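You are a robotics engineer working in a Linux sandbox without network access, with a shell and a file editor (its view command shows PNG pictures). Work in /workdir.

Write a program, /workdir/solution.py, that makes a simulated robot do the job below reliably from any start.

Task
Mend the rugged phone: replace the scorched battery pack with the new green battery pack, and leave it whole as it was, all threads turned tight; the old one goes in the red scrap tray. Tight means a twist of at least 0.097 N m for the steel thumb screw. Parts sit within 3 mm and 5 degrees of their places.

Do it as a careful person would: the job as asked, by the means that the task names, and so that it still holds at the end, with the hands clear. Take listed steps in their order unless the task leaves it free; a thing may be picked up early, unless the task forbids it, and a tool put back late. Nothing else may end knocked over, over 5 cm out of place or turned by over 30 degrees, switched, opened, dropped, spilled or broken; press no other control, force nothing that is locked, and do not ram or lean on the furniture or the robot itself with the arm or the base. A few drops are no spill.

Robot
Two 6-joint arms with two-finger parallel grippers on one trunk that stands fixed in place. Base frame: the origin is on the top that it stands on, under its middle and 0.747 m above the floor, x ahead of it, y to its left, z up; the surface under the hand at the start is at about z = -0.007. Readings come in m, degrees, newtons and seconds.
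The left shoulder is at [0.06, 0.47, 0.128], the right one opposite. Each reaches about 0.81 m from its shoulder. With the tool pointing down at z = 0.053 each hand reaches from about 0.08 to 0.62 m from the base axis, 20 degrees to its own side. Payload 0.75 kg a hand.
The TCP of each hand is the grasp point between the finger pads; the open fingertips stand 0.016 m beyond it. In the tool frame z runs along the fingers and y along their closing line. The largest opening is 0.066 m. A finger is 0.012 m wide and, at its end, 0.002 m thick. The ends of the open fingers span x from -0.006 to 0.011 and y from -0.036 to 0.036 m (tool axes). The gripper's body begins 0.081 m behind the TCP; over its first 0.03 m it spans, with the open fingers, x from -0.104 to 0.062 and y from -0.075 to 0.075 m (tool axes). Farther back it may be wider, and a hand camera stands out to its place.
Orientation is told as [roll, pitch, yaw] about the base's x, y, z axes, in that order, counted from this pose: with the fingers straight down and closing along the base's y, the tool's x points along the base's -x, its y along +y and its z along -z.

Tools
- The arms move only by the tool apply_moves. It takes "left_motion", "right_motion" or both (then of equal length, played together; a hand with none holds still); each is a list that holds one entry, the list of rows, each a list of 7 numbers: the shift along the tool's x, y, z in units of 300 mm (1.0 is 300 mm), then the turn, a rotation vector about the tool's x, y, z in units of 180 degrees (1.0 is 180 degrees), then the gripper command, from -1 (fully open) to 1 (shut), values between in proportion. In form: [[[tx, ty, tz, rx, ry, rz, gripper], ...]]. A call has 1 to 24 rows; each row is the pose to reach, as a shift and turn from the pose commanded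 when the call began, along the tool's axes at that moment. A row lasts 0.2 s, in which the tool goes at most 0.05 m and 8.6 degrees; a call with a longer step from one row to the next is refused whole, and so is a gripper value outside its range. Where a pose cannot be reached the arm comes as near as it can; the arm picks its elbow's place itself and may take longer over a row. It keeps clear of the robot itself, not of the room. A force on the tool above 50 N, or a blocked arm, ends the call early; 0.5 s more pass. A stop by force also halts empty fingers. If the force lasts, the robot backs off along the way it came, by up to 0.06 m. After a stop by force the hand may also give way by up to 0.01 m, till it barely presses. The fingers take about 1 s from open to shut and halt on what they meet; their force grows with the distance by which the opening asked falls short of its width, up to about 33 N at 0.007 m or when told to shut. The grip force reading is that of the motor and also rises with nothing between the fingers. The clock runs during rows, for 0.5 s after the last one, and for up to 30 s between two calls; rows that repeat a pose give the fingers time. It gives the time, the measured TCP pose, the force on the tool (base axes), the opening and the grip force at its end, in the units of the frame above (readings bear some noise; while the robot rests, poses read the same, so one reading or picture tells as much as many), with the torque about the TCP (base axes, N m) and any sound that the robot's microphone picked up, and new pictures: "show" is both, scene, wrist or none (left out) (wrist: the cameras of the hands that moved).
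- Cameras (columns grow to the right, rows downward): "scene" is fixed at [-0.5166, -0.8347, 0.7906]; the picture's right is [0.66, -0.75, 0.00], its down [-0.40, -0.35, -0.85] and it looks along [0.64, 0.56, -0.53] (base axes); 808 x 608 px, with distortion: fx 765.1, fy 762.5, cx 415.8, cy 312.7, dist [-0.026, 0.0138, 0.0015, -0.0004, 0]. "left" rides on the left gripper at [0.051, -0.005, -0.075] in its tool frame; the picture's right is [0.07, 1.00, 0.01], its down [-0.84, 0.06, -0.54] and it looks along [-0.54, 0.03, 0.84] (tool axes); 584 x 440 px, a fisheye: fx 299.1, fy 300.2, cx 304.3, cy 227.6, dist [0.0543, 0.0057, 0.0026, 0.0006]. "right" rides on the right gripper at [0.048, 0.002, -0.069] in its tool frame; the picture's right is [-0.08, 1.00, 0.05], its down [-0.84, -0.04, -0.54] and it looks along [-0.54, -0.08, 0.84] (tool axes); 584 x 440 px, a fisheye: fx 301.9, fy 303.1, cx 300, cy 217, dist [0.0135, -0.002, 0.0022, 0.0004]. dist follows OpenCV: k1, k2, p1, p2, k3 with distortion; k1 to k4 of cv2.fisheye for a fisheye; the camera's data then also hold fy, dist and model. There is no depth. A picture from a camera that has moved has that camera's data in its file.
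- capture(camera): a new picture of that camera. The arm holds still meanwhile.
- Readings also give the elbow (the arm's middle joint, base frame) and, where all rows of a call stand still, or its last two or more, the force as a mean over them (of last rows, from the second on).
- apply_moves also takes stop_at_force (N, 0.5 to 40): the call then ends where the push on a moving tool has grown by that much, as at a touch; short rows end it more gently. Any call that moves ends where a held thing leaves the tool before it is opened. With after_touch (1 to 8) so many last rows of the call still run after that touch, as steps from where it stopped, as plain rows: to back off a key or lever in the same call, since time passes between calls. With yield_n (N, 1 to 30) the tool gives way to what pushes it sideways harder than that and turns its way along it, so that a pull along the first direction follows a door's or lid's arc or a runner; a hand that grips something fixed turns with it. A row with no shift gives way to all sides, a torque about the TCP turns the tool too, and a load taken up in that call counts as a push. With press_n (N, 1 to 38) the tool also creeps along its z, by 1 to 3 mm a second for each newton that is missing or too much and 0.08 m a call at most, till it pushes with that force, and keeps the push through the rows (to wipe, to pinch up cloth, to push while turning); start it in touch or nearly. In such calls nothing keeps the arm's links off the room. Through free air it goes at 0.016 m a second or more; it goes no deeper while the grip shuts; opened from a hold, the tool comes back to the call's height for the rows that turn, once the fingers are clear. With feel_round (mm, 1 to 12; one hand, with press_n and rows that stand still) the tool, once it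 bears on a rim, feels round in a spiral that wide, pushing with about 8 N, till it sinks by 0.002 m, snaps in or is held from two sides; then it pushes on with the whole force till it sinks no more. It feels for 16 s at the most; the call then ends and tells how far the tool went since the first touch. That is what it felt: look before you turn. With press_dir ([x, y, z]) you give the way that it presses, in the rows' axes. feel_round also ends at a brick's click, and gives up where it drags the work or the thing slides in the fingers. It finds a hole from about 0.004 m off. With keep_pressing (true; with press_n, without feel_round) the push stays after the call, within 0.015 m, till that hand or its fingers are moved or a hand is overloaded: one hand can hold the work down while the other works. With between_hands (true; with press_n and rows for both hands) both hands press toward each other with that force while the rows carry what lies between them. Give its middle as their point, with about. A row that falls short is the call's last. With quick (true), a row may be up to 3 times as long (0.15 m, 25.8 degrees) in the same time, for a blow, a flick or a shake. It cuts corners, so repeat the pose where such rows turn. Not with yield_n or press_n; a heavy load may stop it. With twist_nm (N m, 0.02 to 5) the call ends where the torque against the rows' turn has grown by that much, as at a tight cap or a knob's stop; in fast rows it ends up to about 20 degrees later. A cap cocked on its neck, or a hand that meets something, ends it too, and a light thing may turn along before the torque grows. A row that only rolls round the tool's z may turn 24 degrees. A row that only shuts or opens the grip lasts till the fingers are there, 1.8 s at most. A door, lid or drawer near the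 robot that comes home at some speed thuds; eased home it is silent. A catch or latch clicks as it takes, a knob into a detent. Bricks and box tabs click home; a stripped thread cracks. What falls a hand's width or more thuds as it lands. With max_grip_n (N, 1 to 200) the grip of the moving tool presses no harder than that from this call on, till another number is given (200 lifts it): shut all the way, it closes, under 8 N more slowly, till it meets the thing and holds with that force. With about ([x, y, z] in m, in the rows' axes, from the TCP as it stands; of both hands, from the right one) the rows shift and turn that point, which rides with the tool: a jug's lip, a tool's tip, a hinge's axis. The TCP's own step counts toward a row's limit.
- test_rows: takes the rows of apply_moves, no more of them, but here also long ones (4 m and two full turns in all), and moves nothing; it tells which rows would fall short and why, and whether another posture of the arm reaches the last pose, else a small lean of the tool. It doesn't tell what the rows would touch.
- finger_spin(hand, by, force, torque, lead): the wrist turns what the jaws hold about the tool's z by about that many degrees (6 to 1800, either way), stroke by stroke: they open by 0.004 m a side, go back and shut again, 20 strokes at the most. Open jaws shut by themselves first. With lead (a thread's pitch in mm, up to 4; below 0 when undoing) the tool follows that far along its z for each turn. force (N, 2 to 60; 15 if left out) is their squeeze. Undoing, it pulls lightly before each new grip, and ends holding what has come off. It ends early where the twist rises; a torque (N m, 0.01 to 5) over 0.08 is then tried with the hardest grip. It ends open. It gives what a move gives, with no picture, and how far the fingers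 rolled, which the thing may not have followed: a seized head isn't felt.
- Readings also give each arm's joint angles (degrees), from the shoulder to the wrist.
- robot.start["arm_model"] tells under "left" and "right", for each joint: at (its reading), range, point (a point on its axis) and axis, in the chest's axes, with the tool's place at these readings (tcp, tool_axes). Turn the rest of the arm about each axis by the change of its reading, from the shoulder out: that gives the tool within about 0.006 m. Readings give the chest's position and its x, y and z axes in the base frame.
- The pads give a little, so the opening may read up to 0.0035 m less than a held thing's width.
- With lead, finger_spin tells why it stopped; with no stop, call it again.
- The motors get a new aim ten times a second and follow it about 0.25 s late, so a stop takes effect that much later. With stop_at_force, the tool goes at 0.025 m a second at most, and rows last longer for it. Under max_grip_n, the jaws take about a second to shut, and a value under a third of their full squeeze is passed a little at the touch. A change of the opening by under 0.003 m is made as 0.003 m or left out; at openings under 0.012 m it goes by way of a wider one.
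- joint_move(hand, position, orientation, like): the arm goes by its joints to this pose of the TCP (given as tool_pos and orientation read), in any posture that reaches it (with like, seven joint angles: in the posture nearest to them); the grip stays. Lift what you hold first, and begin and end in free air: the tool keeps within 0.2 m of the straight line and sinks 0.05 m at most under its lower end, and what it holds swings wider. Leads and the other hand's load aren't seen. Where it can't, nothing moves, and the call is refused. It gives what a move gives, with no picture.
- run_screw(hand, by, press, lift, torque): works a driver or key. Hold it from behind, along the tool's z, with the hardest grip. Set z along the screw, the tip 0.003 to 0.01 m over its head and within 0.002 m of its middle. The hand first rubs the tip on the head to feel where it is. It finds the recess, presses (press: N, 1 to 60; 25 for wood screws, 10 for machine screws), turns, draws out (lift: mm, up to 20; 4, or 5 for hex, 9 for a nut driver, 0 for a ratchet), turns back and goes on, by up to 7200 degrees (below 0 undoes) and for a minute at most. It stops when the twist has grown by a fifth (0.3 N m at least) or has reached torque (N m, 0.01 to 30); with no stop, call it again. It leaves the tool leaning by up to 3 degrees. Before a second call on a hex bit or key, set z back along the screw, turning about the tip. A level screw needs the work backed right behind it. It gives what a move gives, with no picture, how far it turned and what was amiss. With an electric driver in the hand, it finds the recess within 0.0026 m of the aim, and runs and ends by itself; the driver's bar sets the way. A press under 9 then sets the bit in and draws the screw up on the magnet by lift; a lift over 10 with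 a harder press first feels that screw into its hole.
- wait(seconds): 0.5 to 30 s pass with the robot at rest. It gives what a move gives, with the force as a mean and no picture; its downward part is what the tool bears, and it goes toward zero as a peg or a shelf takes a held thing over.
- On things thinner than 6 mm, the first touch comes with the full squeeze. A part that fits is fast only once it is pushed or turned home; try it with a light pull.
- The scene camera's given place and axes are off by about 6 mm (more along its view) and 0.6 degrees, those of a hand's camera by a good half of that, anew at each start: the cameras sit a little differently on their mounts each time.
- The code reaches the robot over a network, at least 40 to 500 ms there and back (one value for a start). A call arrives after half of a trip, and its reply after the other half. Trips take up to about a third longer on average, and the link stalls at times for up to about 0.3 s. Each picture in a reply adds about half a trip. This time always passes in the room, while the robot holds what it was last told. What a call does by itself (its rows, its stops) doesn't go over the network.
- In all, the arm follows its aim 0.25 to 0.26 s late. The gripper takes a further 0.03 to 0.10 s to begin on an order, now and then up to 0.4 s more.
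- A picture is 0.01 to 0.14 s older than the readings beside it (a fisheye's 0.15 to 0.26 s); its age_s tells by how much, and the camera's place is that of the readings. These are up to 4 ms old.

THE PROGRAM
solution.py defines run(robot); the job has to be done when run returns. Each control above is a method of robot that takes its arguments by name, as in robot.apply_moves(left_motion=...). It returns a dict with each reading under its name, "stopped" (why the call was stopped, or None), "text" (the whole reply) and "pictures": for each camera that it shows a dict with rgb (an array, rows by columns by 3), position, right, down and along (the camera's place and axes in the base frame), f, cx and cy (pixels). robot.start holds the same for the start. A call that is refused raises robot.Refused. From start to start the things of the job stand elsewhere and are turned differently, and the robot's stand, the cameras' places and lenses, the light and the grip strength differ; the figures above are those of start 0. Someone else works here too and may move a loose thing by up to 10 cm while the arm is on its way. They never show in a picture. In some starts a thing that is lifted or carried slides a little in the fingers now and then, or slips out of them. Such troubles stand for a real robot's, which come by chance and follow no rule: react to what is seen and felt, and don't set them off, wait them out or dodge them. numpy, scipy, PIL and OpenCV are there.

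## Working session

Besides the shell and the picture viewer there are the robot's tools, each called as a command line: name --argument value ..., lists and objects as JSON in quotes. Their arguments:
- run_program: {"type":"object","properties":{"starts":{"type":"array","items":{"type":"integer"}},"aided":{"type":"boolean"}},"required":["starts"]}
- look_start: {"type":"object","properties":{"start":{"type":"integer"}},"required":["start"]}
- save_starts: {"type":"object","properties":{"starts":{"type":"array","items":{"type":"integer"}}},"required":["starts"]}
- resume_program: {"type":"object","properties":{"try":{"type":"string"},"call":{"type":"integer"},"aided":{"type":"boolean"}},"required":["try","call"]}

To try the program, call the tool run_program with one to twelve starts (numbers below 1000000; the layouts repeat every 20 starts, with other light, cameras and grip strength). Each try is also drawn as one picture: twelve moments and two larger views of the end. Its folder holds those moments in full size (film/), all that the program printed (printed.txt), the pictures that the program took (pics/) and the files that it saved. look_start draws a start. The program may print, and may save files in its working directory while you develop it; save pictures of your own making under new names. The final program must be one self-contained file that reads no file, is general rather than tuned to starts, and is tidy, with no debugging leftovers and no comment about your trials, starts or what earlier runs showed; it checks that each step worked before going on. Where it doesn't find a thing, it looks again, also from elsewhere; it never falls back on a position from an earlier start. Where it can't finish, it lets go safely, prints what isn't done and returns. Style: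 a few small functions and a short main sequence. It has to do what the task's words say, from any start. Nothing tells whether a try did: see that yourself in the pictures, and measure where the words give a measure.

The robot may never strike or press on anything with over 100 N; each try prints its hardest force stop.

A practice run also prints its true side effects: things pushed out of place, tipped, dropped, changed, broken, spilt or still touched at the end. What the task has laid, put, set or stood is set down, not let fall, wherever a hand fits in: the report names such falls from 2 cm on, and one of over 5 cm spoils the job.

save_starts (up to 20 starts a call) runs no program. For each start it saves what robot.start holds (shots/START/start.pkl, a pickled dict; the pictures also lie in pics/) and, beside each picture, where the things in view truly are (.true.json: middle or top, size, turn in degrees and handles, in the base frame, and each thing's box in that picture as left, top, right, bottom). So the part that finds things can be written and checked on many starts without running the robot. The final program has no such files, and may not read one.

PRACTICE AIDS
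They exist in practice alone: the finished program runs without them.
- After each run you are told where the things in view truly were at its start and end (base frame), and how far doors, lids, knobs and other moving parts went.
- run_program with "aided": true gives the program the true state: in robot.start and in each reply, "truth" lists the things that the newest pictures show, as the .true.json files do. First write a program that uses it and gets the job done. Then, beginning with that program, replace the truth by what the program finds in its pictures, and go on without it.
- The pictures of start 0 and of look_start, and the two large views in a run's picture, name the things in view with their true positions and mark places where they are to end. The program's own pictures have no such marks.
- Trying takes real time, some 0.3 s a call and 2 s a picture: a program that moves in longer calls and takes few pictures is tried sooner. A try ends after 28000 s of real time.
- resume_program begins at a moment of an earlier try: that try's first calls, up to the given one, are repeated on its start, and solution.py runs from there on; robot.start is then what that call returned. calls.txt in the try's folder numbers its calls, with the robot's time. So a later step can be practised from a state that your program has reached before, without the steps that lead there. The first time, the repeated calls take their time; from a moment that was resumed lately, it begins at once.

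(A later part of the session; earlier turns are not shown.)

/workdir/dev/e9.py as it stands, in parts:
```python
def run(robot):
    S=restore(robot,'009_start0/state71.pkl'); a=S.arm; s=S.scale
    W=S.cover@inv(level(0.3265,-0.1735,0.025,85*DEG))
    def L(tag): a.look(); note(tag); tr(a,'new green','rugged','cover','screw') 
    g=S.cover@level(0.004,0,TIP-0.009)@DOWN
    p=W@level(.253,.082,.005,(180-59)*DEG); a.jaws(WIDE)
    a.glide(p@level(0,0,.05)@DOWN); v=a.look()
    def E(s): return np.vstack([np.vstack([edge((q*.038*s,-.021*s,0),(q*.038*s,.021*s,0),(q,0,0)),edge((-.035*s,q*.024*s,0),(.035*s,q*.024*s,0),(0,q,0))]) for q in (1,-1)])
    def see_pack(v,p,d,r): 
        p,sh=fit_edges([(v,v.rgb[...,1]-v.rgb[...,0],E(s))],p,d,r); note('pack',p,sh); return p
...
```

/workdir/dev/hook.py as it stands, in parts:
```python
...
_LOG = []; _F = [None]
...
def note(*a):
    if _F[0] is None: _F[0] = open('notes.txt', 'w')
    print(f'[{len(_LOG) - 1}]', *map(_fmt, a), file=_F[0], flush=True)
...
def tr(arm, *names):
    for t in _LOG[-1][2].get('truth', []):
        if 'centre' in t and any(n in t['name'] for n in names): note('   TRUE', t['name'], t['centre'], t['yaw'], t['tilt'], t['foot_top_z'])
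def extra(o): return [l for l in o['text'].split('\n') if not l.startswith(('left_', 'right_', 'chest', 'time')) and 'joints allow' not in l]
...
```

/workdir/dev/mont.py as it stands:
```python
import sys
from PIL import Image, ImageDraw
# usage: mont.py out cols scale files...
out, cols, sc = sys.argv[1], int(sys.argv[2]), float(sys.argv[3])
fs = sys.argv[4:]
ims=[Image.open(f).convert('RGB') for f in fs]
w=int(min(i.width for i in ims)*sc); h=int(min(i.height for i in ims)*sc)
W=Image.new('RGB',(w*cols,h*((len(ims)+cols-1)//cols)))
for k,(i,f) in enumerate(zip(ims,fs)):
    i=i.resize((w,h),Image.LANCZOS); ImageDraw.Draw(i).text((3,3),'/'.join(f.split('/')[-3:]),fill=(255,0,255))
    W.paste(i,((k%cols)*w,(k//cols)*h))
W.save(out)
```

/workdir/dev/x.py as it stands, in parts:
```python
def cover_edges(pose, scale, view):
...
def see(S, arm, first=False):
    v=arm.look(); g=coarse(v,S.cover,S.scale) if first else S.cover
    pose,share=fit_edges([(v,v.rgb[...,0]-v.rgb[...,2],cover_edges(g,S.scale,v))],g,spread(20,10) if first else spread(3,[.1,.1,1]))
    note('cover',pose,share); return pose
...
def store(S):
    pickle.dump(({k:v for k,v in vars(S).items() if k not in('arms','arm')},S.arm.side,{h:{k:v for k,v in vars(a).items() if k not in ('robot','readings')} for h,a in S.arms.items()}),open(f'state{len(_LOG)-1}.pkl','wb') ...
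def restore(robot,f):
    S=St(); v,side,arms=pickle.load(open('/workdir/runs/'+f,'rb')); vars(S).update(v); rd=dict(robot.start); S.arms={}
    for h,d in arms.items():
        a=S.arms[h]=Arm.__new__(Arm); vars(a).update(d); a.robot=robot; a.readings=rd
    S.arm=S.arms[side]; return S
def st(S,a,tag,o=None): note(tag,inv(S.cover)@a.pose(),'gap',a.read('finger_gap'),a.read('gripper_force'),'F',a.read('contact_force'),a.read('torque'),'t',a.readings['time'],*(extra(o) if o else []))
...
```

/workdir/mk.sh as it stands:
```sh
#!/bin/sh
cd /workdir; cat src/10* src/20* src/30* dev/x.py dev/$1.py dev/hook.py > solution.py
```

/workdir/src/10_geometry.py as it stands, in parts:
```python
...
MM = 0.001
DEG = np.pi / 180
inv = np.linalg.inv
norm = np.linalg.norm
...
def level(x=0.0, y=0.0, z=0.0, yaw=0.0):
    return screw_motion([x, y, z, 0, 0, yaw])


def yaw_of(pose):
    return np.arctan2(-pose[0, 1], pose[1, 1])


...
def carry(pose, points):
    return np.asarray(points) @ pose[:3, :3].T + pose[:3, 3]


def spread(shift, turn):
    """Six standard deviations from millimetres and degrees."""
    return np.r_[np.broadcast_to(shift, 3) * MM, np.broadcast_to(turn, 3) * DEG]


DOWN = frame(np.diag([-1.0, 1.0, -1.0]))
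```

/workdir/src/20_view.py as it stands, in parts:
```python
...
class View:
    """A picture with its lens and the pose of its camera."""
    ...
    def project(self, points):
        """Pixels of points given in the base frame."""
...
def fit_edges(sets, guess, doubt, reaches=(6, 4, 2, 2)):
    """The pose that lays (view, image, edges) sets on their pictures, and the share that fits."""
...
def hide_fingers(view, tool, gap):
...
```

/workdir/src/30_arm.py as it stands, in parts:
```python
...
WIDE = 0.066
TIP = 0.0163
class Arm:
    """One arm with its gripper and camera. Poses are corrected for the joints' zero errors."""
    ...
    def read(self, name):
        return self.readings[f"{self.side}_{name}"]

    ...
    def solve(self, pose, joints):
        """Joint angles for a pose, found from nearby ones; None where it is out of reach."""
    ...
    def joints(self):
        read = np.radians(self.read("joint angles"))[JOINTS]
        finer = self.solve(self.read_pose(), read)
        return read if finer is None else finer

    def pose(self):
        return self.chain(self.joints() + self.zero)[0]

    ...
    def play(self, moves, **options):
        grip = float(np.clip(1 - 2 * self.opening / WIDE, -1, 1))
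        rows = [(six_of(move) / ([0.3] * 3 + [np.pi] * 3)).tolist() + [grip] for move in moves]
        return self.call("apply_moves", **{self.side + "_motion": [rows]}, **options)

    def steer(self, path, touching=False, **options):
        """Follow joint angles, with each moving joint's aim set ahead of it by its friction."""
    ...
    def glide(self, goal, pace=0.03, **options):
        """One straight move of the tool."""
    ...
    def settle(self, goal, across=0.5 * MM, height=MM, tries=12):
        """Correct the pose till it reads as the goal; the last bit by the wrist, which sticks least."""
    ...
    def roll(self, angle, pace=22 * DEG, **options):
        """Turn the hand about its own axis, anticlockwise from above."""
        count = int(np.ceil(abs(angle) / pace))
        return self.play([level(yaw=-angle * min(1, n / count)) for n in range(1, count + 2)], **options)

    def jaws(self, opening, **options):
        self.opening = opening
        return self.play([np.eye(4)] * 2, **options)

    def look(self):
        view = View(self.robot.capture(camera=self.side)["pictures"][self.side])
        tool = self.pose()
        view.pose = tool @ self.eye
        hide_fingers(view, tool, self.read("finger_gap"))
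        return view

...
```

```bash
cd /workdir && cat runs/011_start0/notes.txt | cut -c1-200 | awk '!(/TRUE/ && seen[substr($0,index($0,"TRUE"))]++)'; python3 dev/mont.py pics/m.png 4 0.7 $(ls runs/011_start0/pics/*right.png | tail -16)
```

```text
[3] pack <263.2 77.2 7.5|-0.0 -0.2 117.8> 1
[9] shut <250.2 104.5 -10.8|-0.1 -0.1 35.3> gap 0.0458 33.1 F [1.7, 2.1, 2.9] [-0.01, 0.09, 0.0] t 480.4
[10] held new
[10]    TRUE new green battery pack [0.254, 0.082, -0.001] -60 0 [-0.007, 0.005]
[10]    TRUE yellow battery cover [0.2, -0.177, -0.002] -95 0 [-0.007, 0.004]
[10]    TRUE steel thumb screw [0.204, -0.127, 0.005] 16 0 [-0.007, 0.018]
[10]    TRUE steel thumb screw [0.196, -0.229, 0.005] 121 0 [-0.007, 0.018]
[10]    TRUE rugged phone [0.328, -0.163, 0.008] -95 0 [0.001, 0.014]
[12] lifted new
[12]    TRUE new green battery pack [0.253, 0.083, 0.056] -60 0 [0.05, 0.062]
[14] over bay
[14]    TRUE new green battery pack [0.324, -0.175, 0.065] -95 1 [0.058, 0.071]
[15] pack <330.2 -181.9 69.9|0.9 -1.5 82.6> 0.8941
[15] in hand <-3.8 -0.0 -10.0|0.4 -0.8 -0.0>
[17] over bay 10
[17]    TRUE new green battery pack [0.328, -0.176, 0.027] -95 1 [0.021, 0.034]
[17] stored
[18] down <3.9 0.1 7.5|-0.3 0.6 0.0> gap 0.0458 32.8 F [0.0, -0.3, 5.4] [0.03, 0.19, 0.11] t 489.2
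[19] in bay
[19]    TRUE new green battery pack [0.328, -0.175, 0.017] -95 1 [0.01, 0.023]
[22] left in bay
[22]    TRUE new green battery pack [0.327, -0.175, 0.016] -95 0 [0.01, 0.022]
[22]    TRUE rugged phone [0.327, -0.163, 0.008] -95 0 [0.001, 0.014]
[22] stored
[26] cover <206.6 -181.7 4.5|0.0 -0.3 82.7> 0.9862
[28] cover <205.4 -181.1 4.7|-0.1 -0.4 82.6> 0.9831
[30] shut <-12.5 127.4 -11.6|0.0 0.2 0.5> gap 0.0554 32.4 F [0.7, 0.3, 6.1] [0.02, 0.21, -0.08] t 500.4
[32] cover up
[32]    TRUE yellow battery cover [0.2, -0.177, 0.059] -96 0 [0.053, 0.065]
[32]    TRUE steel thumb screw [0.206, -0.125, 0.062] 15 0 [0.049, 0.074]
[32]    TRUE steel thumb screw [0.195, -0.228, 0.061] 120 0 [0.049, 0.074]
[34] cover over
[34]    TRUE yellow battery cover [0.325, -0.173, 0.052] -95 1 [0.046, 0.058]
[34]    TRUE steel thumb screw [0.33, -0.122, 0.054] 16 1 [0.042, 0.067]
[34]    TRUE steel thumb screw [0.322, -0.225, 0.055] 121 1 [0.043, 0.068]
[35] cover <331.2 -180.2 57.9|0.6 0.1 82.8> 0.9754
[35] in hand <-4.1 -0.1 -8.2|0.1 -0.8 -0.2>
[44] cover over 15
[44]    TRUE yellow battery cover [0.327, -0.176, 0.034] -95 0 [0.028, 0.039]
[44]    TRUE steel thumb screw [0.333, -0.124, 0.036] 16 0 [0.024, 0.049]
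[44]    TRUE steel thumb screw [0.324, -0.228, 0.037] 121 0 [0.024, 0.049]
[44] stored
[45] down <5.3 -1.4 17.0|-0.4 -0.0 0.2> gap 0.0554 33 F [-2.0, -3.6, 19.4] [-0.45, 0.69, 0.13] t 516.2
[46] cover on
[46]    TRUE yellow battery cover [0.329, -0.174, 0.028] -95 0 [0.022, 0.033]
[46]    TRUE steel thumb screw [0.335, -0.122, 0.03] 16 0 [0.018, 0.043]
[46]    TRUE steel thumb screw [0.326, -0.225, 0.03] 121 0 [0.018, 0.043]
[49] left cover
[49]    TRUE yellow battery cover [0.331, -0.175, 0.024] -95 8 [0.014, 0.033]
[49]    TRUE steel thumb screw [0.337, -0.123, 0.027] 17 11 [0.012, 0.041]
[49]    TRUE steel thumb screw [0.327, -0.226, 0.027] 119 11 [0.012, 0.041]
[49] stored
```

View /workdir/pics/m.png

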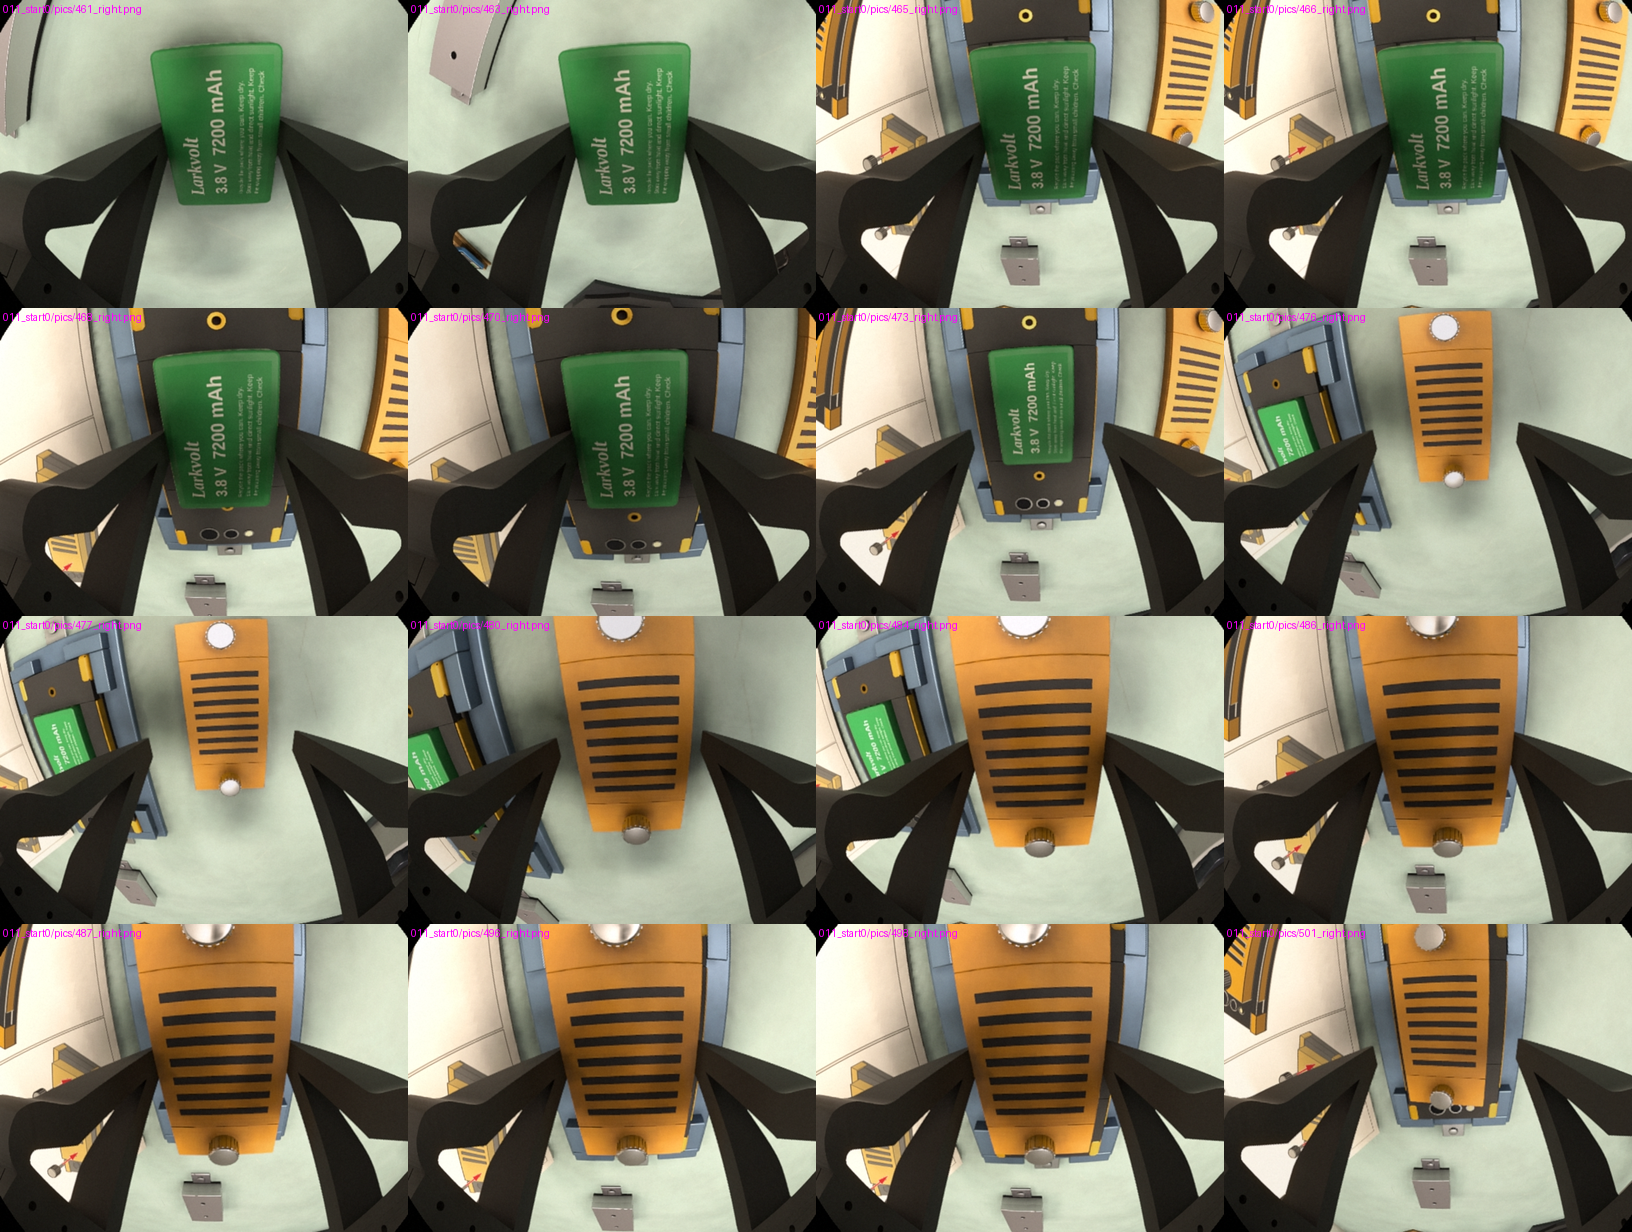

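```bash
cd /workdir && cat > dev/e10.py <<'E'
def run(robot):
    S=restore(robot,'011_start0/state44.pkl'); a=S.arm; s=S.scale
    def L(tag): a.look(); note(tag); tr(a,'cover') 
    def see_cover(c,d):
        v=a.look(); c,sh=fit_edges([(v,v.rgb[...,0]-v.rgb[...,2],cover_edges(c,s,v))],c,d,(8,6,4,2,2)); return c
    H=DOWN@level(-.004,0,-.008)
    for mode in ('feel','wig'):
      for off in ((0,-2),(2.5,1.5),(-1,2.5)):
        H=inv(a.pose())@see_cover(a.pose()@H,spread(3,2)); note('in hand',DOWN@H); g=S.cover@level(-.001+off[0]*MM,-.0005+off[1]*MM)@inv(H)
        a.glide(level(z=.02)@g,pace=.004); a.glide(level(z=.0105)@g,pace=.004); a.settle(level(z=.0105)@g); st(S,a,f'{mode} {off}'); L('over')
        if mode=='feel':
            st(S,a,'felt',a.play([np.eye(4)]*3,press_n=6,feel_round=4)); L('felt'); a.lead*=0
        else:
            st(S,a,'down',a.glide(level(z=.006)@g,pace=.002,touching=True))
            for r in (1.5,3):
                q=[a.joints()+a.zero]
                for t in np.linspace(0,1,17)[1:]:
                    q.append(a.solve(level(r*MM*min(1,t*4)*np.cos(t*8),r*MM*min(1,t*4)*np.sin(t*8),.0055)@g,q[-1]))
                st(S,a,'wig',a.steer(np.array(q[1:])-a.zero,touching=True)); L('wig')
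    st(S,a,'down',a.glide(level(z=-.001)@S.cover@level(-.001,-.0005)@inv(H),pace=.002,touching=True)); L('cover on')
    a.jaws(WIDE); a.glide(level(z=.04)@g,pace=.01); L('left cover'); tr(a,'screw'); store(S)
E
./mk.sh e10
```

```text
(no output)
```

resume_program --try "011_start0" --call 442 --aided true

```text
start 0: the program crashed; ended at 537 s after 7 calls; force stops 0; side effects: mend cover is still touched; picture: runs/012_start0/film.png
truly, at the start (base frame, m): new green battery pack middle [0.296, 0.003, -0.001], turned -43.0 degrees; yellow battery cover middle [0.327, -0.174, 0.02], turned -95.0 degrees; steel thumb screw middle [0.331, -0.122, 0.023], turned 157.0 degrees; steel thumb screw middle [0.322, -0.225, 0.024], turned -164.0 degrees; red scrap tray top [0.287, -0.411, -0.003], turned -88.0 degrees; red scrap tray middle [0.287, -0.411, 0.007], turned -88.0 degrees; rugged phone middle [0.328, -0.162, 0.008], turned -95.0 degrees; leaflet middle [0.485, -0.27, 0.123], turned -98.0 degrees
truly, at the end (base frame, m): new green battery pack middle [0.331, -0.175, 0.018], turned -95.0 degrees; yellow battery cover middle [0.33, -0.175, 0.023], turned -95.0 degrees; steel thumb screw middle [0.334, -0.124, 0.027], turned 13.0 degrees; steel thumb screw middle [0.326, -0.227, 0.027], turned 122.0 degrees; scorched battery pack middle [0.283, -0.411, 0.003], turned -88.0 degrees; red scrap tray top [0.285, -0.411, -0.003], turned -88.0 degrees; rugged phone middle [0.328, -0.163, 0.008], turned -95.0 degrees; leaflet middle [0.485, -0.27, 0.123], turned -98.0 degrees; red scrap tray middle [0.285, -0.411, 0.007], turned -88.0 degrees; screenless blue phone middle [0.412, 0.459, 0.014], turned -137.0 degrees; ribbed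 parts rest middle [0.446, 0.423, 0.001], turned -137.0 degrees; new white screen middle [0.476, 0.39, 0.011], turned -137.0 degrees; red press pad middle [0.292, 0.616, -0.002], turned -87.0 degrees
Traceback (most recent call last):
  File "solution.py", line 440, in run
    try: _run(Spy(robot))
         ~~~~^^^^^^^^^^^^
  File "solution.py", line 405, in run
    st(S,a,'felt',a.play([np.eye(4)]*3,press_n=6,feel_round=4)); L('felt'); a.lead*=0
                  ~~~~~~^^^^^^^^^^^^^^^^^^^^^^^^^^^^^^^^^^^^^^
  File "solution.py", line 248, in play
    return self.call("apply_moves", **{self.side + "_motion": [rows]}, **options)
           ~~~~~~~~~^^^^^^^^^^^^^^^^^^^^^^^^^^^^^^^^^^^^^^^^^^^^^^^^^^^^^^^^^^^^^
  File "solution.py", line 242, in call
    raise Trouble(reply["stopped"])
<run_path>.Trouble: stopped in row 3 (right hand): it sank and bears again, or is held from two sides; the commanded pose is now the measured one
```

```bash
cd /workdir && cat runs/012_start0/notes.txt | cut -c1-400 | grep -v "over$\|wig$\|felt$"
```

```text
[1] in hand <-4.2 -0.2 -7.4|0.2 -0.4 0.1>
[5] feel (0, -2) <3.2 -2.1 18.2|-0.1 0.2 0.1> gap 0.0554 33.2 F [4.9, 5.3, -2.6] [0.0, 0.07, 0.06] t 518.4
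[6]    TRUE yellow battery cover [0.33, -0.176, 0.029] -95 0 [0.024, 0.035]
[7] STOPPED stopped in row 3 (right hand): it sank and bears again, or is held from two sides; the commanded pose is now the measured one
```

```bash
cd /workdir && cat > dev/e10.py <<'E'
def run(robot):
    S=restore(robot,'011_start0/state44.pkl'); a=S.arm; s=S.scale
    def L(tag): a.look(); tr(a,'cover','green','rugged') 
    def see_cover(c,d):
        v=a.look(); c,sh=fit_edges([(v,v.rgb[...,0]-v.rgb[...,2],cover_edges(c,s,v))],c,d,(8,6,4,2,2)); return c
    H=DOWN@level(-.004,0,-.008)
    for off in ((0,-1),(0,0),(0,2),(0,3),(2,1),(3,1),(-1,1),(-2,1),(0.5,1)):
        H=inv(a.pose())@see_cover(a.pose()@H,spread(3,2)); g=S.cover@level(-.001+off[0]*MM,-.0005+off[1]*MM)@inv(H)
        a.glide(level(z=.013-(a.pose()[2,3]-g[2,3]))@a.pose(),pace=.003); a.glide(level(z=.010)@g,pace=.004); a.settle(level(z=.010)@g); st(S,a,f'{off}'); a.look()
        st(S,a,'down',a.glide(level(z=.005)@g,pace=.002,touching=True)); L('')
    st(S,a,'down',a.glide(level(z=-.001)@g,pace=.002,touching=True)); L('cover on')
    a.jaws(WIDE); a.glide(level(z=.04)@g,pace=.01); L('left cover'); tr(a,'screw'); store(S)
E
./mk.sh e10
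```

```text
(no output)
```

resume_program --try "011_start0" --call 442 --aided true

```text
start 0: the program ran to its end; ended at 614 s after 115 calls; force stops 0; side effects: none; picture: runs/013_start0/film.png
truly, at the start (base frame, m): new green battery pack middle [0.296, 0.003, -0.001], turned -43.0 degrees; yellow battery cover middle [0.327, -0.174, 0.02], turned -95.0 degrees; steel thumb screw middle [0.331, -0.122, 0.023], turned 157.0 degrees; steel thumb screw middle [0.322, -0.225, 0.024], turned -164.0 degrees; red scrap tray top [0.287, -0.411, -0.003], turned -88.0 degrees; red scrap tray middle [0.287, -0.411, 0.007], turned -88.0 degrees; rugged phone middle [0.328, -0.162, 0.008], turned -95.0 degrees; leaflet middle [0.485, -0.27, 0.123], turned -98.0 degrees
truly, at the end (base frame, m): yellow battery cover middle [0.327, -0.175, 0.02], turned -95.0 degrees; steel thumb screw middle [0.331, -0.123, 0.027], turned 12.0 degrees; steel thumb screw middle [0.322, -0.226, 0.027], turned 124.0 degrees; scorched battery pack middle [0.283, -0.411, 0.003], turned -88.0 degrees; red scrap tray top [0.285, -0.411, -0.003], turned -88.0 degrees; rugged phone middle [0.328, -0.163, 0.008], turned -95.0 degrees; leaflet middle [0.485, -0.27, 0.123], turned -98.0 degrees; red scrap tray middle [0.285, -0.411, 0.007], turned -88.0 degrees; screenless blue phone middle [0.412, 0.459, 0.014], turned -137.0 degrees; ribbed parts rest middle [0.446, 0.423, 0.001], turned -137.0 degrees; new white screen middle [0.476, 0.39, 0.011], turned -137.0 degrees; red press pad middle [0.292, 0.616, -0.002], turned -87.0 degrees
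```

```bash
cd /workdir && cat runs/013_start0/notes.txt | cut -c1-200 | awk '!(/TRUE (new|rug)/ && seen[substr($0,index($0,"TRUE"))]++)'
```

```text
[6] (0, -1) <3.1 -1.4 17.0|0.2 0.3 -0.2> gap 0.0554 33.2 F [0.4, 2.2, -2.1] [0.01, 0.04, 0.04] t 519
[8] down <3.4 -2.2 16.2|-0.2 0.3 -0.2> gap 0.0554 32.4 F [0.1, 0.7, 7.6] [0.05, 0.27, 0.1] t 520.5
[9]    TRUE new green battery pack [0.328, -0.175, 0.018] -95 5 [0.01, 0.026]
[9]    TRUE yellow battery cover [0.33, -0.176, 0.028] -95 0 [0.022, 0.033]
[9]    TRUE rugged phone [0.327, -0.163, 0.008] -95 0 [0.001, 0.014]
[12] (0, 0) <3.3 -0.5 18.6|-0.2 0.7 -0.0> gap 0.0554 32.3 F [1.1, 1.2, 1.9] [-0.03, -0.01, 0.11] t 523
[14] down <3.6 0.7 13.0|0.1 0.7 0.0> gap 0.0554 32.8 F [-0.1, 1.0, 2.0] [-0.05, 0.06, -0.02] t 524.7
[15]    TRUE new green battery pack [0.327, -0.174, 0.016] -95 0 [0.01, 0.022]
[15]    TRUE yellow battery cover [0.327, -0.175, 0.024] -95 0 [0.018, 0.03]
[15]    TRUE rugged phone [0.328, -0.163, 0.008] -95 0 [0.001, 0.014]
[30] (0, 2) <2.6 2.5 18.3|0.0 0.7 -0.0> gap 0.0554 33.1 F [5.9, 9.4, -4.1] [-0.09, 0.0, -0.11] t 539.7
[32] down <3.5 2.2 14.1|0.2 0.7 0.2> gap 0.0554 32.4 F [2.2, 5.5, 1.0] [-0.01, 0.12, 0.06] t 541.3
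[33]    TRUE new green battery pack [0.326, -0.175, 0.017] -95 1 [0.011, 0.023]
[33]    TRUE yellow battery cover [0.325, -0.175, 0.025] -95 0 [0.02, 0.031]
[33]    TRUE rugged phone [0.327, -0.163, 0.008] -95 1 [0.001, 0.016]
[37] (0, 3) <3.0 2.4 18.3|0.2 0.9 -0.4> gap 0.0554 32.8 F [-0.3, -0.1, -3.8] [0.1, -0.15, 0.14] t 545
[39] down <3.5 2.4 13.5|0.1 0.5 0.0> gap 0.0554 32.9 F [1.1, 2.7, 0.5] [-0.09, 0.02, -0.08] t 546.5
[40]    TRUE new green battery pack [0.326, -0.175, 0.017] -95 0 [0.011, 0.023]
[40]    TRUE yellow battery cover [0.325, -0.175, 0.025] -95 0 [0.019, 0.03]
[40]    TRUE rugged phone [0.327, -0.163, 0.008] -95 0 [0.001, 0.015]
[46] (2, 1) <5.0 0.2 17.0|-0.1 0.7 -0.1> gap 0.0554 32.8 F [-1.1, -0.7, -1.7] [-0.17, 0.06, 0.02] t 552.4
[48] down <5.6 0.2 13.2|-0.1 0.7 -0.4> gap 0.0554 32.9 F [0.1, -0.7, 1.0] [0.02, -0.03, -0.04] t 553.9
[49]    TRUE yellow battery cover [0.328, -0.173, 0.024] -95 0 [0.018, 0.03]
[49]    TRUE rugged phone [0.328, -0.162, 0.008] -95 0 [0.001, 0.014]
[53] (3, 1) <5.7 0.3 18.1|-0.1 0.4 0.1> gap 0.0554 33.1 F [-0.3, 0.0, -4.1] [-0.09, -0.01, -0.07] t 557.6
[55] down <6.4 0.2 14.0|0.1 0.6 0.1> gap 0.0554 33 F [0.1, -1.7, 0.2] [-0.02, 0.11, 0.02] t 559.2
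[56]    TRUE new green battery pack [0.327, -0.173, 0.017] -95 0 [0.011, 0.023]
[56]    TRUE yellow battery cover [0.328, -0.173, 0.025] -95 0 [0.019, 0.03]
[56]    TRUE rugged phone [0.328, -0.162, 0.008] -95 0 [0.001, 0.015]
[71] (-1, 1) <2.8 0.5 18.0|0.0 0.5 -0.0> gap 0.0554 33.2 F [0.0, 3.2, -3.6] [0.11, -0.15, -0.01] t 574.4
[73] down <3.3 0.8 13.5|0.1 0.6 0.1> gap 0.0554 32.6 F [-0.7, 3.7, 1.1] [0.07, -0.07, 0.08] t 576
[74]    TRUE new green battery pack [0.327, -0.175, 0.017] -95 0 [0.011, 0.023]
[74]    TRUE yellow battery cover [0.327, -0.175, 0.024] -95 0 [0.019, 0.03]
[74]    TRUE rugged phone [0.328, -0.163, 0.008] -95 0 [0.001, 0.015]
[89] (-2, 1) <3.0 1.3 19.2|-1.2 1.8 0.3> gap 0.0554 32.6 F [1.1, 15.1, -3.3] [0.6, -0.12, 0.08] t 590.9
[91] down <3.4 1.3 16.2|-0.6 1.3 0.4> gap 0.0554 32.8 F [0.8, 16.1, 2.4] [0.1, -0.05, 0.03] t 592.6
[92]    TRUE new green battery pack [0.327, -0.175, 0.018] -95 2 [0.011, 0.025]
[92]    TRUE yellow battery cover [0.326, -0.176, 0.027] -95 1 [0.021, 0.033]
[92]    TRUE rugged phone [0.328, -0.163, 0.01] -95 2 [0.001, 0.019]
[107] (0.5, 1) <2.6 -0.5 17.0|0.1 0.7 -0.0> gap 0.0554 32.8 F [0.4, 7.8, -1.6] [0.28, -0.11, -0.16] t 607.4
[109] down <3.4 -0.2 13.8|0.2 0.8 -0.0> gap 0.0554 32.7 F [0.2, 8.6, 2.8] [-0.03, 0.09, 0.04] t 608.9
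[110]    TRUE new green battery pack [0.327, -0.175, 0.017] -95 1 [0.011, 0.023]
[110]    TRUE yellow battery cover [0.328, -0.176, 0.025] -95 1 [0.019, 0.031]
[110]    TRUE rugged phone [0.328, -0.163, 0.008] -95 1 [0.001, 0.016]
[111] down <3.5 0.6 9.0|-0.2 0.9 0.2> gap 0.0554 32.9 F [1.8, 9.2, 4.1] [-0.14, 0.1, 0.06] t 610.6
[112]    TRUE new green battery pack [0.327, -0.175, 0.016] -95 0 [0.01, 0.022]
[112]    TRUE yellow battery cover [0.327, -0.175, 0.02] -95 0 [0.014, 0.026]
[115]    TRUE yellow battery cover [0.327, -0.175, 0.02] -95 0 [0.014, 0.025]
[115]    TRUE steel thumb screw [0.331, -0.123, 0.027] 12 0 [0.014, 0.039]
[115]    TRUE steel thumb screw [0.322, -0.226, 0.027] 124 0 [0.014, 0.039]
[115] stored
```

```bash
cd /workdir && cat > dev/e11.py <<'E'
def run(robot):
    S=restore(robot,'013_start0/state115.pkl'); a=S.arm; s=S.scale
    S.cover=see(S,a); S.cover=level(*S.cover[:3,3],yaw_of(S.cover))
    x=0.053*s
    def G(h,yaw): return level(*carry(S.cover,[x,0,TIP+h]),yaw*DEG)@DOWN
    a.jaws(.03); a.glide(G(.025,85)); a.glide(G(.025,200))
    def T():
        a.look(); return [(t['centre'],t['yaw'],t['tilt'],t['foot_top_z']) for t in _LOG[-1][2].get('truth',[]) if 'screw' in t['name'] and norm(np.array(t['centre'][:2])-a.pose()[:2,3])<.03]
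    for k in range(18):
        h=max(0.0025,0.006-k*0.0003)
        a.settle(G(h,200),across=.0007); a.jaws(0); store(S)
        o=a.roll(-160*DEG,twist_nm=0.1); st(S,a,f'stroke {k}',o); note(T())
        if o['stopped']: 
            store(S); break
        a.jaws(.03); a.roll(160*DEG)
E
./mk.sh e11
```

```text
(no output)
```

resume_program --try "013_start0" --call 557 --aided true

```text
start 0: the program ran to its end; ended at 798 s after 131 calls; force stops 0; side effects: mend screw is still touched; picture: runs/014_start0/film.png
truly, at the start (base frame, m): new green battery pack middle [0.296, 0.003, -0.001], turned -43.0 degrees; yellow battery cover middle [0.327, -0.174, 0.02], turned -95.0 degrees; steel thumb screw middle [0.331, -0.122, 0.023], turned 157.0 degrees; steel thumb screw middle [0.322, -0.225, 0.024], turned -164.0 degrees; red scrap tray top [0.287, -0.411, -0.003], turned -88.0 degrees; red scrap tray middle [0.287, -0.411, 0.007], turned -88.0 degrees; rugged phone middle [0.328, -0.162, 0.008], turned -95.0 degrees; leaflet middle [0.485, -0.27, 0.123], turned -98.0 degrees
truly, at the end (base frame, m): yellow battery cover middle [0.328, -0.175, 0.02], turned -95.0 degrees; steel thumb screw middle [0.331, -0.122, 0.022], turned 85.0 degrees; steel thumb screw middle [0.323, -0.225, 0.027], turned 124.0 degrees; scorched battery pack middle [0.283, -0.411, 0.003], turned -88.0 degrees; red scrap tray top [0.285, -0.411, -0.003], turned -88.0 degrees; rugged phone middle [0.328, -0.162, 0.008], turned -95.0 degrees; leaflet middle [0.485, -0.27, 0.123], turned -98.0 degrees; red scrap tray middle [0.285, -0.411, 0.007], turned -88.0 degrees; screenless blue phone middle [0.412, 0.459, 0.014], turned -137.0 degrees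; ribbed parts rest middle [0.446, 0.423, 0.001], turned -137.0 degrees; new white screen middle [0.476, 0.39, 0.011], turned -137.0 degrees; red press pad middle [0.292, 0.616, -0.002], turned -87.0 degrees
```

```bash
cd /workdir && cat runs/014_start0/notes.txt | cut -c1-400 | grep -v stored
```

```text
[1] cover <333.8 -182.1 25.4|0.0 -0.0 82.6> 0.9764
[8] stroke 0 <52.8 2.5 21.5|0.1 0.2 -41.7> gap 0.0148 33.5 F [-2.6, -0.1, 2.0] [-0.04, -0.17, 0.11] t 628.6
[9] [([0.331, -0.123, 0.027], -146.0, 0, [0.014, 0.039])]
[17] stroke 1 <52.9 2.9 21.8|0.1 -0.2 -42.3> gap 0.0148 32.7 F [-5.0, -5.1, 0.1] [0.15, 0.04, 0.03] t 640
[18] [([0.332, -0.122, 0.027], 55.0, 0, [0.015, 0.04])]
[27] stroke 2 <52.7 2.5 22.6|-0.6 -0.2 -42.3> gap 0.0151 32.8 F [-1.2, 0.3, 0.1] [-0.07, 0.16, 0.11] t 653.1
[28] [([0.332, -0.123, 0.027], -103.0, 0, [0.014, 0.039])]
[35] stroke 3 <52.4 2.5 20.2|0.2 0.8 -42.2> gap 0.0151 32.5 F [1.4, 2.9, 2.8] [0.01, 0.11, 0.14] t 663.7
[36] [([0.332, -0.123, 0.026], 98.0, 0, [0.013, 0.038])]
[42] stroke 4 <52.8 2.5 20.9|0.4 -0.1 -42.4> gap 0.0148 32.8 F [-3.0, -2.9, -1.2] [0.03, -0.01, 0.06] t 673.8
[43] [([0.332, -0.122, 0.026], -62.0, 1, [0.014, 0.039])]
[48] stroke 5 <52.6 2.1 21.5|0.1 0.0 -41.6> gap 0.0148 32.5 F [-1.1, 0.6, -0.5] [0.06, 0.12, 0.13] t 684.3
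[49] [([0.332, -0.123, 0.026], 143.0, 0, [0.013, 0.038])]
[55] stroke 6 <52.9 2.0 21.7|0.4 0.0 -42.4> gap 0.0151 32.7 F [1.9, 2.8, -0.2] [-0.2, -0.09, 0.08] t 693.9
[56] [([0.332, -0.123, 0.025], -14.0, 1, [0.013, 0.038])]
[66] stroke 7 <52.6 2.3 20.4|0.2 0.3 -42.1> gap 0.0151 33 F [-0.2, 2.7, -0.5] [0.04, 0.02, 0.11] t 707.2
[67] [([0.332, -0.123, 0.025], -172.0, 0, [0.012, 0.037])]
[72] stroke 8 <52.6 3.0 20.8|0.1 0.3 -41.4> gap 0.0148 33.1 F [-2.3, -1.0, 0.5] [0.0, 0.22, 0.15] t 716.9
[73] [([0.332, -0.122, 0.025], 28.0, 0, [0.012, 0.037])]
[83] stroke 9 <52.9 1.8 20.0|0.4 0.1 -41.7> gap 0.0148 32.4 F [-2.2, -0.2, -0.4] [-0.09, 0.07, 0.09] t 731.9
[84] [([0.332, -0.123, 0.024], -129.0, 0, [0.012, 0.037])]
[91] stroke 10 <52.9 2.5 20.4|0.4 0.4 -42.7> gap 0.0151 32.5 F [-3.2, -1.9, -0.7] [0.18, -0.14, 0.15] t 743.4
[92] [([0.331, -0.123, 0.024], 73.0, 1, [0.012, 0.037])]
[99] stroke 11 <52.9 2.3 18.5|0.4 0.3 -42.5> gap 0.0148 33.2 F [-3.1, -1.8, 0.7] [0.06, 0.04, 0.12] t 755.4
[100] [([0.332, -0.122, 0.024], -87.0, 0, [0.012, 0.037])]
[105] stroke 12 <53.0 2.2 19.0|0.3 0.3 -41.0> gap 0.0148 32.6 F [-2.1, -0.7, 0.1] [0.18, -0.15, 0.09] t 765.4
[106] [([0.331, -0.123, 0.023], 119.0, 0, [0.011, 0.036])]
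[115] stroke 13 <52.9 2.6 19.0|0.3 0.3 -42.0> gap 0.0148 33.3 F [-3.1, -1.7, 0.5] [0.02, -0.09, 0.11] t 778.9
[116] [([0.332, -0.122, 0.023], -39.0, 0, [0.011, 0.035])]
[121] stroke 14 <52.8 2.6 18.9|0.4 0.3 -42.2> gap 0.0151 32.3 F [1.5, 2.0, 0.2] [0.11, 0.13, 0.06] t 787.4
[122] [([0.331, -0.123, 0.023], 164.0, 0, [0.01, 0.035])]
[130] STOPPED stopped in row 6 (right hand): the torque grew by the amount asked; the commanded pose is now the measured one
[130] stroke 15 <52.4 1.3 19.1|0.3 -0.2 39.3> gap 0.0148 32.8 F [-0.4, -0.1, 0.0] [0.07, -0.07, -0.18] t 798.2 stopped in row 6 (right hand): the torque grew by the amount asked; the commanded pose is now the measured one
[131] [([0.331, -0.122, 0.022], 85.0, 0, [0.01, 0.035])]
```

```bash
cd /workdir && ls runs/014_start0/ | grep state | tail -20 | tr '\n' ' '; cat > dev/e12.py <<'E'
def run(robot):
    S=restore(robot,'014_start0/state129.pkl'); a=S.arm; s=S.scale
    def T():
        a.look(); return [(t['centre'],t['yaw'],t['tilt']) for t in _LOG[-1][2].get('truth',[]) if 'rugged' in t['name'] or 'screw' in t['name'] and norm(np.array(t['centre'][:2])-a.pose()[:2,3])<.03]
    note(T())
    for k in range(26):
        o=a.roll(-7*DEG); note(7*(k+1),'yaw',yaw_of(a.pose()@DOWN)/DEG,a.read('torque')[2],a.read('finger_gap'),a.read('gripper_force'),*extra(o),T())
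E
./mk.sh e12
```

```text
state104.pkl state114.pkl state120.pkl state129.pkl state131.pkl state16.pkl state26.pkl state34.pkl state41.pkl state47.pkl state54.pkl state65.pkl state7.pkl state71.pkl state82.pkl state90.pkl state98.pkl 
```

resume_program --try "014_start0" --call 686 --aided true

```text
start 0: the program ran to its end; ended at 827 s after 53 calls; force stops 0; side effects: mend screw is still touched; picture: runs/015_start0/film.png
truly, at the start (base frame, m): new green battery pack middle [0.296, 0.003, -0.001], turned -43.0 degrees; yellow battery cover middle [0.327, -0.174, 0.02], turned -95.0 degrees; steel thumb screw middle [0.331, -0.122, 0.023], turned 157.0 degrees; steel thumb screw middle [0.322, -0.225, 0.024], turned -164.0 degrees; red scrap tray top [0.287, -0.411, -0.003], turned -88.0 degrees; red scrap tray middle [0.287, -0.411, 0.007], turned -88.0 degrees; rugged phone middle [0.328, -0.162, 0.008], turned -95.0 degrees; leaflet middle [0.485, -0.27, 0.123], turned -98.0 degrees
truly, at the end (base frame, m): yellow battery cover middle [0.328, -0.174, 0.02], turned -95.0 degrees; steel thumb screw middle [0.332, -0.122, 0.022], turned 58.0 degrees; steel thumb screw middle [0.323, -0.225, 0.027], turned 123.0 degrees; scorched battery pack middle [0.283, -0.411, 0.003], turned -88.0 degrees; red scrap tray top [0.285, -0.411, -0.003], turned -88.0 degrees; rugged phone middle [0.328, -0.162, 0.007], turned -95.0 degrees; leaflet middle [0.485, -0.27, 0.123], turned -98.0 degrees; red scrap tray middle [0.285, -0.411, 0.007], turned -88.0 degrees; screenless blue phone middle [0.412, 0.459, 0.014], turned -137.0 degrees; ribbed parts rest middle [0.446, 0.423, 0.001], turned -137.0 degrees; new white screen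 middle [0.476, 0.39, 0.011], turned -137.0 degrees; red press pad middle [0.292, 0.616, -0.002], turned -87.0 degrees
```

```bash
cd /workdir && cat runs/015_start0/notes.txt | cut -c1-400 | grep -v stored
```

```text
[1] [([0.331, -0.123, 0.022], 164.0, 0), ([0.328, -0.162, 0.008], -95.0, 0)]
[3] 7 yaw -166.7 0.06 0.0148 33.1 [([0.331, -0.123, 0.022], 158.0, 0), ([0.328, -0.162, 0.008], -95.0, 0)]
[5] 14 yaw -173.8 0.06 0.0148 33.3 [([0.331, -0.123, 0.022], 151.0, 0), ([0.328, -0.162, 0.008], -95.0, 0)]
[7] 21 yaw 179.4 0.06 0.0148 33.4 [([0.331, -0.123, 0.022], 144.0, 0), ([0.328, -0.163, 0.008], -95.0, 0)]
[9] 28 yaw 172.6 0.14 0.0148 33.8 [([0.331, -0.123, 0.022], 137.0, 0), ([0.328, -0.163, 0.008], -95.0, 0)]
[11] 35 yaw 165 0.03 0.0148 33.5 [([0.331, -0.123, 0.022], 129.0, 0), ([0.328, -0.162, 0.008], -95.0, 0)]
[13] 42 yaw 158 0.04 0.0148 32.8 [([0.332, -0.123, 0.022], 122.0, 0), ([0.328, -0.162, 0.008], -95.0, 0)]
[15] 49 yaw 151.7 0.14 0.0148 33 [([0.332, -0.123, 0.022], 116.0, 0), ([0.328, -0.162, 0.008], -95.0, 0)]
[17] 56 yaw 144.3 0.11 0.0148 33.3 [([0.332, -0.123, 0.022], 109.0, 0), ([0.328, -0.162, 0.008], -95.0, 0)]
[19] 63 yaw 137.2 0.15 0.0148 32.9 [([0.332, -0.123, 0.022], 101.0, 0), ([0.328, -0.162, 0.008], -95.0, 0)]
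[21] 70 yaw 131 0.28 0.0148 33.2 [([0.332, -0.123, 0.022], 95.0, 0), ([0.328, -0.162, 0.008], -95.0, 0)]
[23] 77 yaw 123.5 0.3 0.0148 33.2 [([0.332, -0.123, 0.022], 88.0, 0), ([0.328, -0.162, 0.008], -95.0, 0)]
[25] 84 yaw 117 0.34 0.0151 32.4 [([0.332, -0.123, 0.022], 85.0, 0), ([0.328, -0.162, 0.008], -95.0, 0)]
[27] 91 yaw 109.9 0.25 0.0151 32.5 [([0.331, -0.122, 0.022], 85.0, 0), ([0.328, -0.162, 0.008], -95.0, 0)]
[29] 98 yaw 102.7 0.2 0.0148 33.4 [([0.331, -0.122, 0.022], 85.0, 0), ([0.328, -0.162, 0.008], -95.0, 0)]
[31] 105 yaw 96.06 0.33 0.0148 32.8 [([0.332, -0.122, 0.022], 84.0, 0), ([0.328, -0.162, 0.008], -95.0, 0)]
[33] 112 yaw 88.85 0.39 0.0148 32.4 [([0.332, -0.122, 0.022], 83.0, 0), ([0.328, -0.162, 0.008], -95.0, 0)]
[35] 119 yaw 81.23 0.16 0.0151 32.5 [([0.332, -0.122, 0.022], 83.0, 0), ([0.328, -0.162, 0.008], -95.0, 0)]
[37] 126 yaw 75.12 0.39 0.0148 33.3 [([0.332, -0.122, 0.022], 82.0, 0), ([0.328, -0.162, 0.008], -95.0, 0)]
[39] 133 yaw 67.9 0.32 0.0145 33.2 [([0.332, -0.122, 0.022], 81.0, 0), ([0.328, -0.162, 0.008], -95.0, 0)]
[41] 140 yaw 60.98 0.38 0.0145 32.8 [([0.332, -0.122, 0.022], 79.0, 0), ([0.328, -0.162, 0.008], -95.0, 0)]
[43] 147 yaw 53.78 0.31 0.0145 32.8 [([0.332, -0.122, 0.022], 72.0, 0), ([0.328, -0.162, 0.007], -95.0, 0)]
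[45] 154 yaw 47.26 0.52 0.0145 33.1 [([0.332, -0.122, 0.022], 67.0, 0), ([0.328, -0.162, 0.008], -95.0, 0)]
[47] 161 yaw 40.47 0.48 0.0145 33.1 [([0.332, -0.122, 0.022], 63.0, 0), ([0.328, -0.162, 0.008], -95.0, 0)]
[49] 168 yaw 33.26 0.34 0.0142 32.7 [([0.332, -0.122, 0.022], 59.0, 0), ([0.328, -0.162, 0.007], -95.0, 0)]
[51] 175 yaw 25.96 0.36 0.0136 32.5 [([0.332, -0.122, 0.022], 59.0, 0), ([0.328, -0.162, 0.007], -95.0, 0)]
[53] 182 yaw 19.46 0.42 0.0133 33.4 [([0.332, -0.122, 0.022], 58.0, 0), ([0.328, -0.162, 0.007], -95.0, 0)]
```

```bash
cd /workdir && cat > dev/lib.py <<'E'
import glob, pickle, sys
for f in sorted(glob.glob('/workdir/src/*.py')): exec(open(f).read())
np.set_printoptions(precision=4, suppress=True, linewidth=200)
def _fmt(a):
    if isinstance(a, np.ndarray) and a.shape == (4, 4):
        R = a[:3, :3] if a[2, 2] > 0 else a[:3, :3] @ DOWN[:3, :3]
        return '<%.1f %.1f %.1f|%.1f %.1f %.1f>' % (*a[:3, 3] * 1000, *Rotation.from_matrix(R).as_euler('xyz', degrees=True))
    if isinstance(a, (float, np.floating)): return '%.4g' % a
    return str(a)
def note(*a): print(*map(_fmt,a))
def load(run): return pickle.load(open(f'/workdir/runs/{run}/log.pkl','rb'))
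def save(f,img): cv2.imwrite('/workdir/pics/'+f,np.clip(img[...,::-1] if img.ndim==3 else img,0,255).astype(np.uint8))
def ortho(v,pose,x0,x1,y0,y1,res,img=None):
    X,Y=np.meshgrid(np.arange(x0,x1,res),np.arange(y1,y0,-res)); uv=v.project(carry(pose,np.stack([X,Y,0*X],-1))).astype(np.float32)
    return cv2.remap(v.rgb if img is None else img,uv[...,0],uv[...,1],cv2.INTER_CUBIC)
def oldview(log,i,state,side='right'):
    d=pickle.load(open('/workdir/runs/'+state,'rb'))[2][side]; a=Arm.__new__(Arm); vars(a).update(d); a.readings={}
    for e in log[:i+1]: a.readings.update(e[2])
    v=View(log[i][2]['pictures'][side]); v.pose=a.pose()@a.eye; hide_fingers(v,a.pose(),a.read('finger_gap')); return v
E
cat > /tmp/a.py <<'E'
exec(open('/workdir/dev/lib.py').read())
log=load('010_start0'); S=pickle.load(open('/workdir/runs/009_start0/state71.pkl','rb'))[0]; s=S['scale']; print(s)
out=[]
for i in (35,37):
    v=oldview(log,i,'009_start0/state71.pkl'); P=S['cover']@level(z=-.011*s)
    def ring(x,r,sg):
        t=np.linspace(0,2*np.pi,16,endpoint=False); c,n=np.cos(t),np.sin(t); return np.c_[x+r*c,r*n,0*t,-n,c,0*t,sg*c,sg*n,0*t]
    E=np.vstack([ring(q*.053*s,.004,1) for q in (1,-1)]+[ring(q*.053*s,.002,-1) for q in (1,-1)])
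    P2,sh=fit_edges([(v,v.rgb[...,0]-v.rgb[...,2],E)],P,spread(3,[.05,.05,2])); note(inv(P)@P2,sh)
    im=ortho(v,P2@np.diag([s,s,s,1]),-.09,.12,-.065,.065,.00015).copy()
    for x in range(-80,120,10): X=int((x+90)/.15); cv2.line(im,(X,0),(X,900),(255,0,255),1); cv2.putText(im,str(x),(X,14),0,.5,(0,0,255))
    for y in range(-60,70,10): Y=int((65-y)/.15); cv2.line(im,(0,Y),(1500,Y),(255,0,255),1); cv2.putText(im,str(y),(0,Y),0,.5,(255,0,0))
    out.append(im)
save('m.png',np.vstack(out))
E
python3 /tmp/a.py
cat > /tmp/b.py <<'E'
import json,glob,pickle,numpy as np,cv2
tiles=[]
for s in range(20):
    th={}
    for f in glob.glob(f'/workdir/shots/{s}/pics/*.true.json'):
        for t in json.load(open(f))['things']:
            if 'centre' in t: th[(t['name'],tuple(t['centre']))]=t
    st=pickle.load(open(f'/workdir/shots/{s}/start.pkl','rb'))
    im=np.full((240,400,3),255,np.uint8); P=lambda x,y:(int(220-y*300),int(220-x*300))
    for (n,c),t in th.items():
        a=np.radians(t['yaw']); R=np.array([[np.cos(a),-np.sin(a)],[np.sin(a),np.cos(a)]])
        pts=[P(*(np.array(c[:2])+R@(np.array(q)*t['size'][:2]/2))) for q in ((1,1),(1,-1),(-1,-1),(-1,1))]
        col=(0,160,0) if 'green' in n else (0,0,255) if 'tray' in n else (0,180,220) if 'cover' in n else (0,0,0) if 'rugged' in n else (200,100,100)
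        cv2.polylines(im,[np.array(pts)],True,col,1)
    for sg,h in ((1,'left'),(-1,'right')):
        cv2.circle(im,P(.06,sg*.47),int(.575*300),(200,200,200)); cv2.circle(im,P(.06,sg*.47),20,(99,99,99)); p=st[h+'_tool_pos']; cv2.drawMarker(im,P(*p[:2]),(255,0,255),markerSize=8); cv2.putText(im,'%.2f'%p[2],P(*p[:2]),0,.35,(255,0,255))
    cv2.circle(im,P(0,0),15,(99,99,99)); cv2.putText(im,str(s),(4,16),0,.6,(0,0,0)); cv2.rectangle(im,(0,0),(399,239),(0,0,0)); tiles.append(im)
cv2.imwrite('/workdir/pics/lay.png',np.vstack([np.hstack(tiles[i:i+4]) for i in range(0,20,4)]))
E
python3 /tmp/b.py
```

```text
0.9815022813000864
<-0.5 -0.5 0.2|-0.0 0.0 -0.1> 0.7188
<0.2 -0.1 0.9|-0.0 0.0 0.0> 0.9844
```

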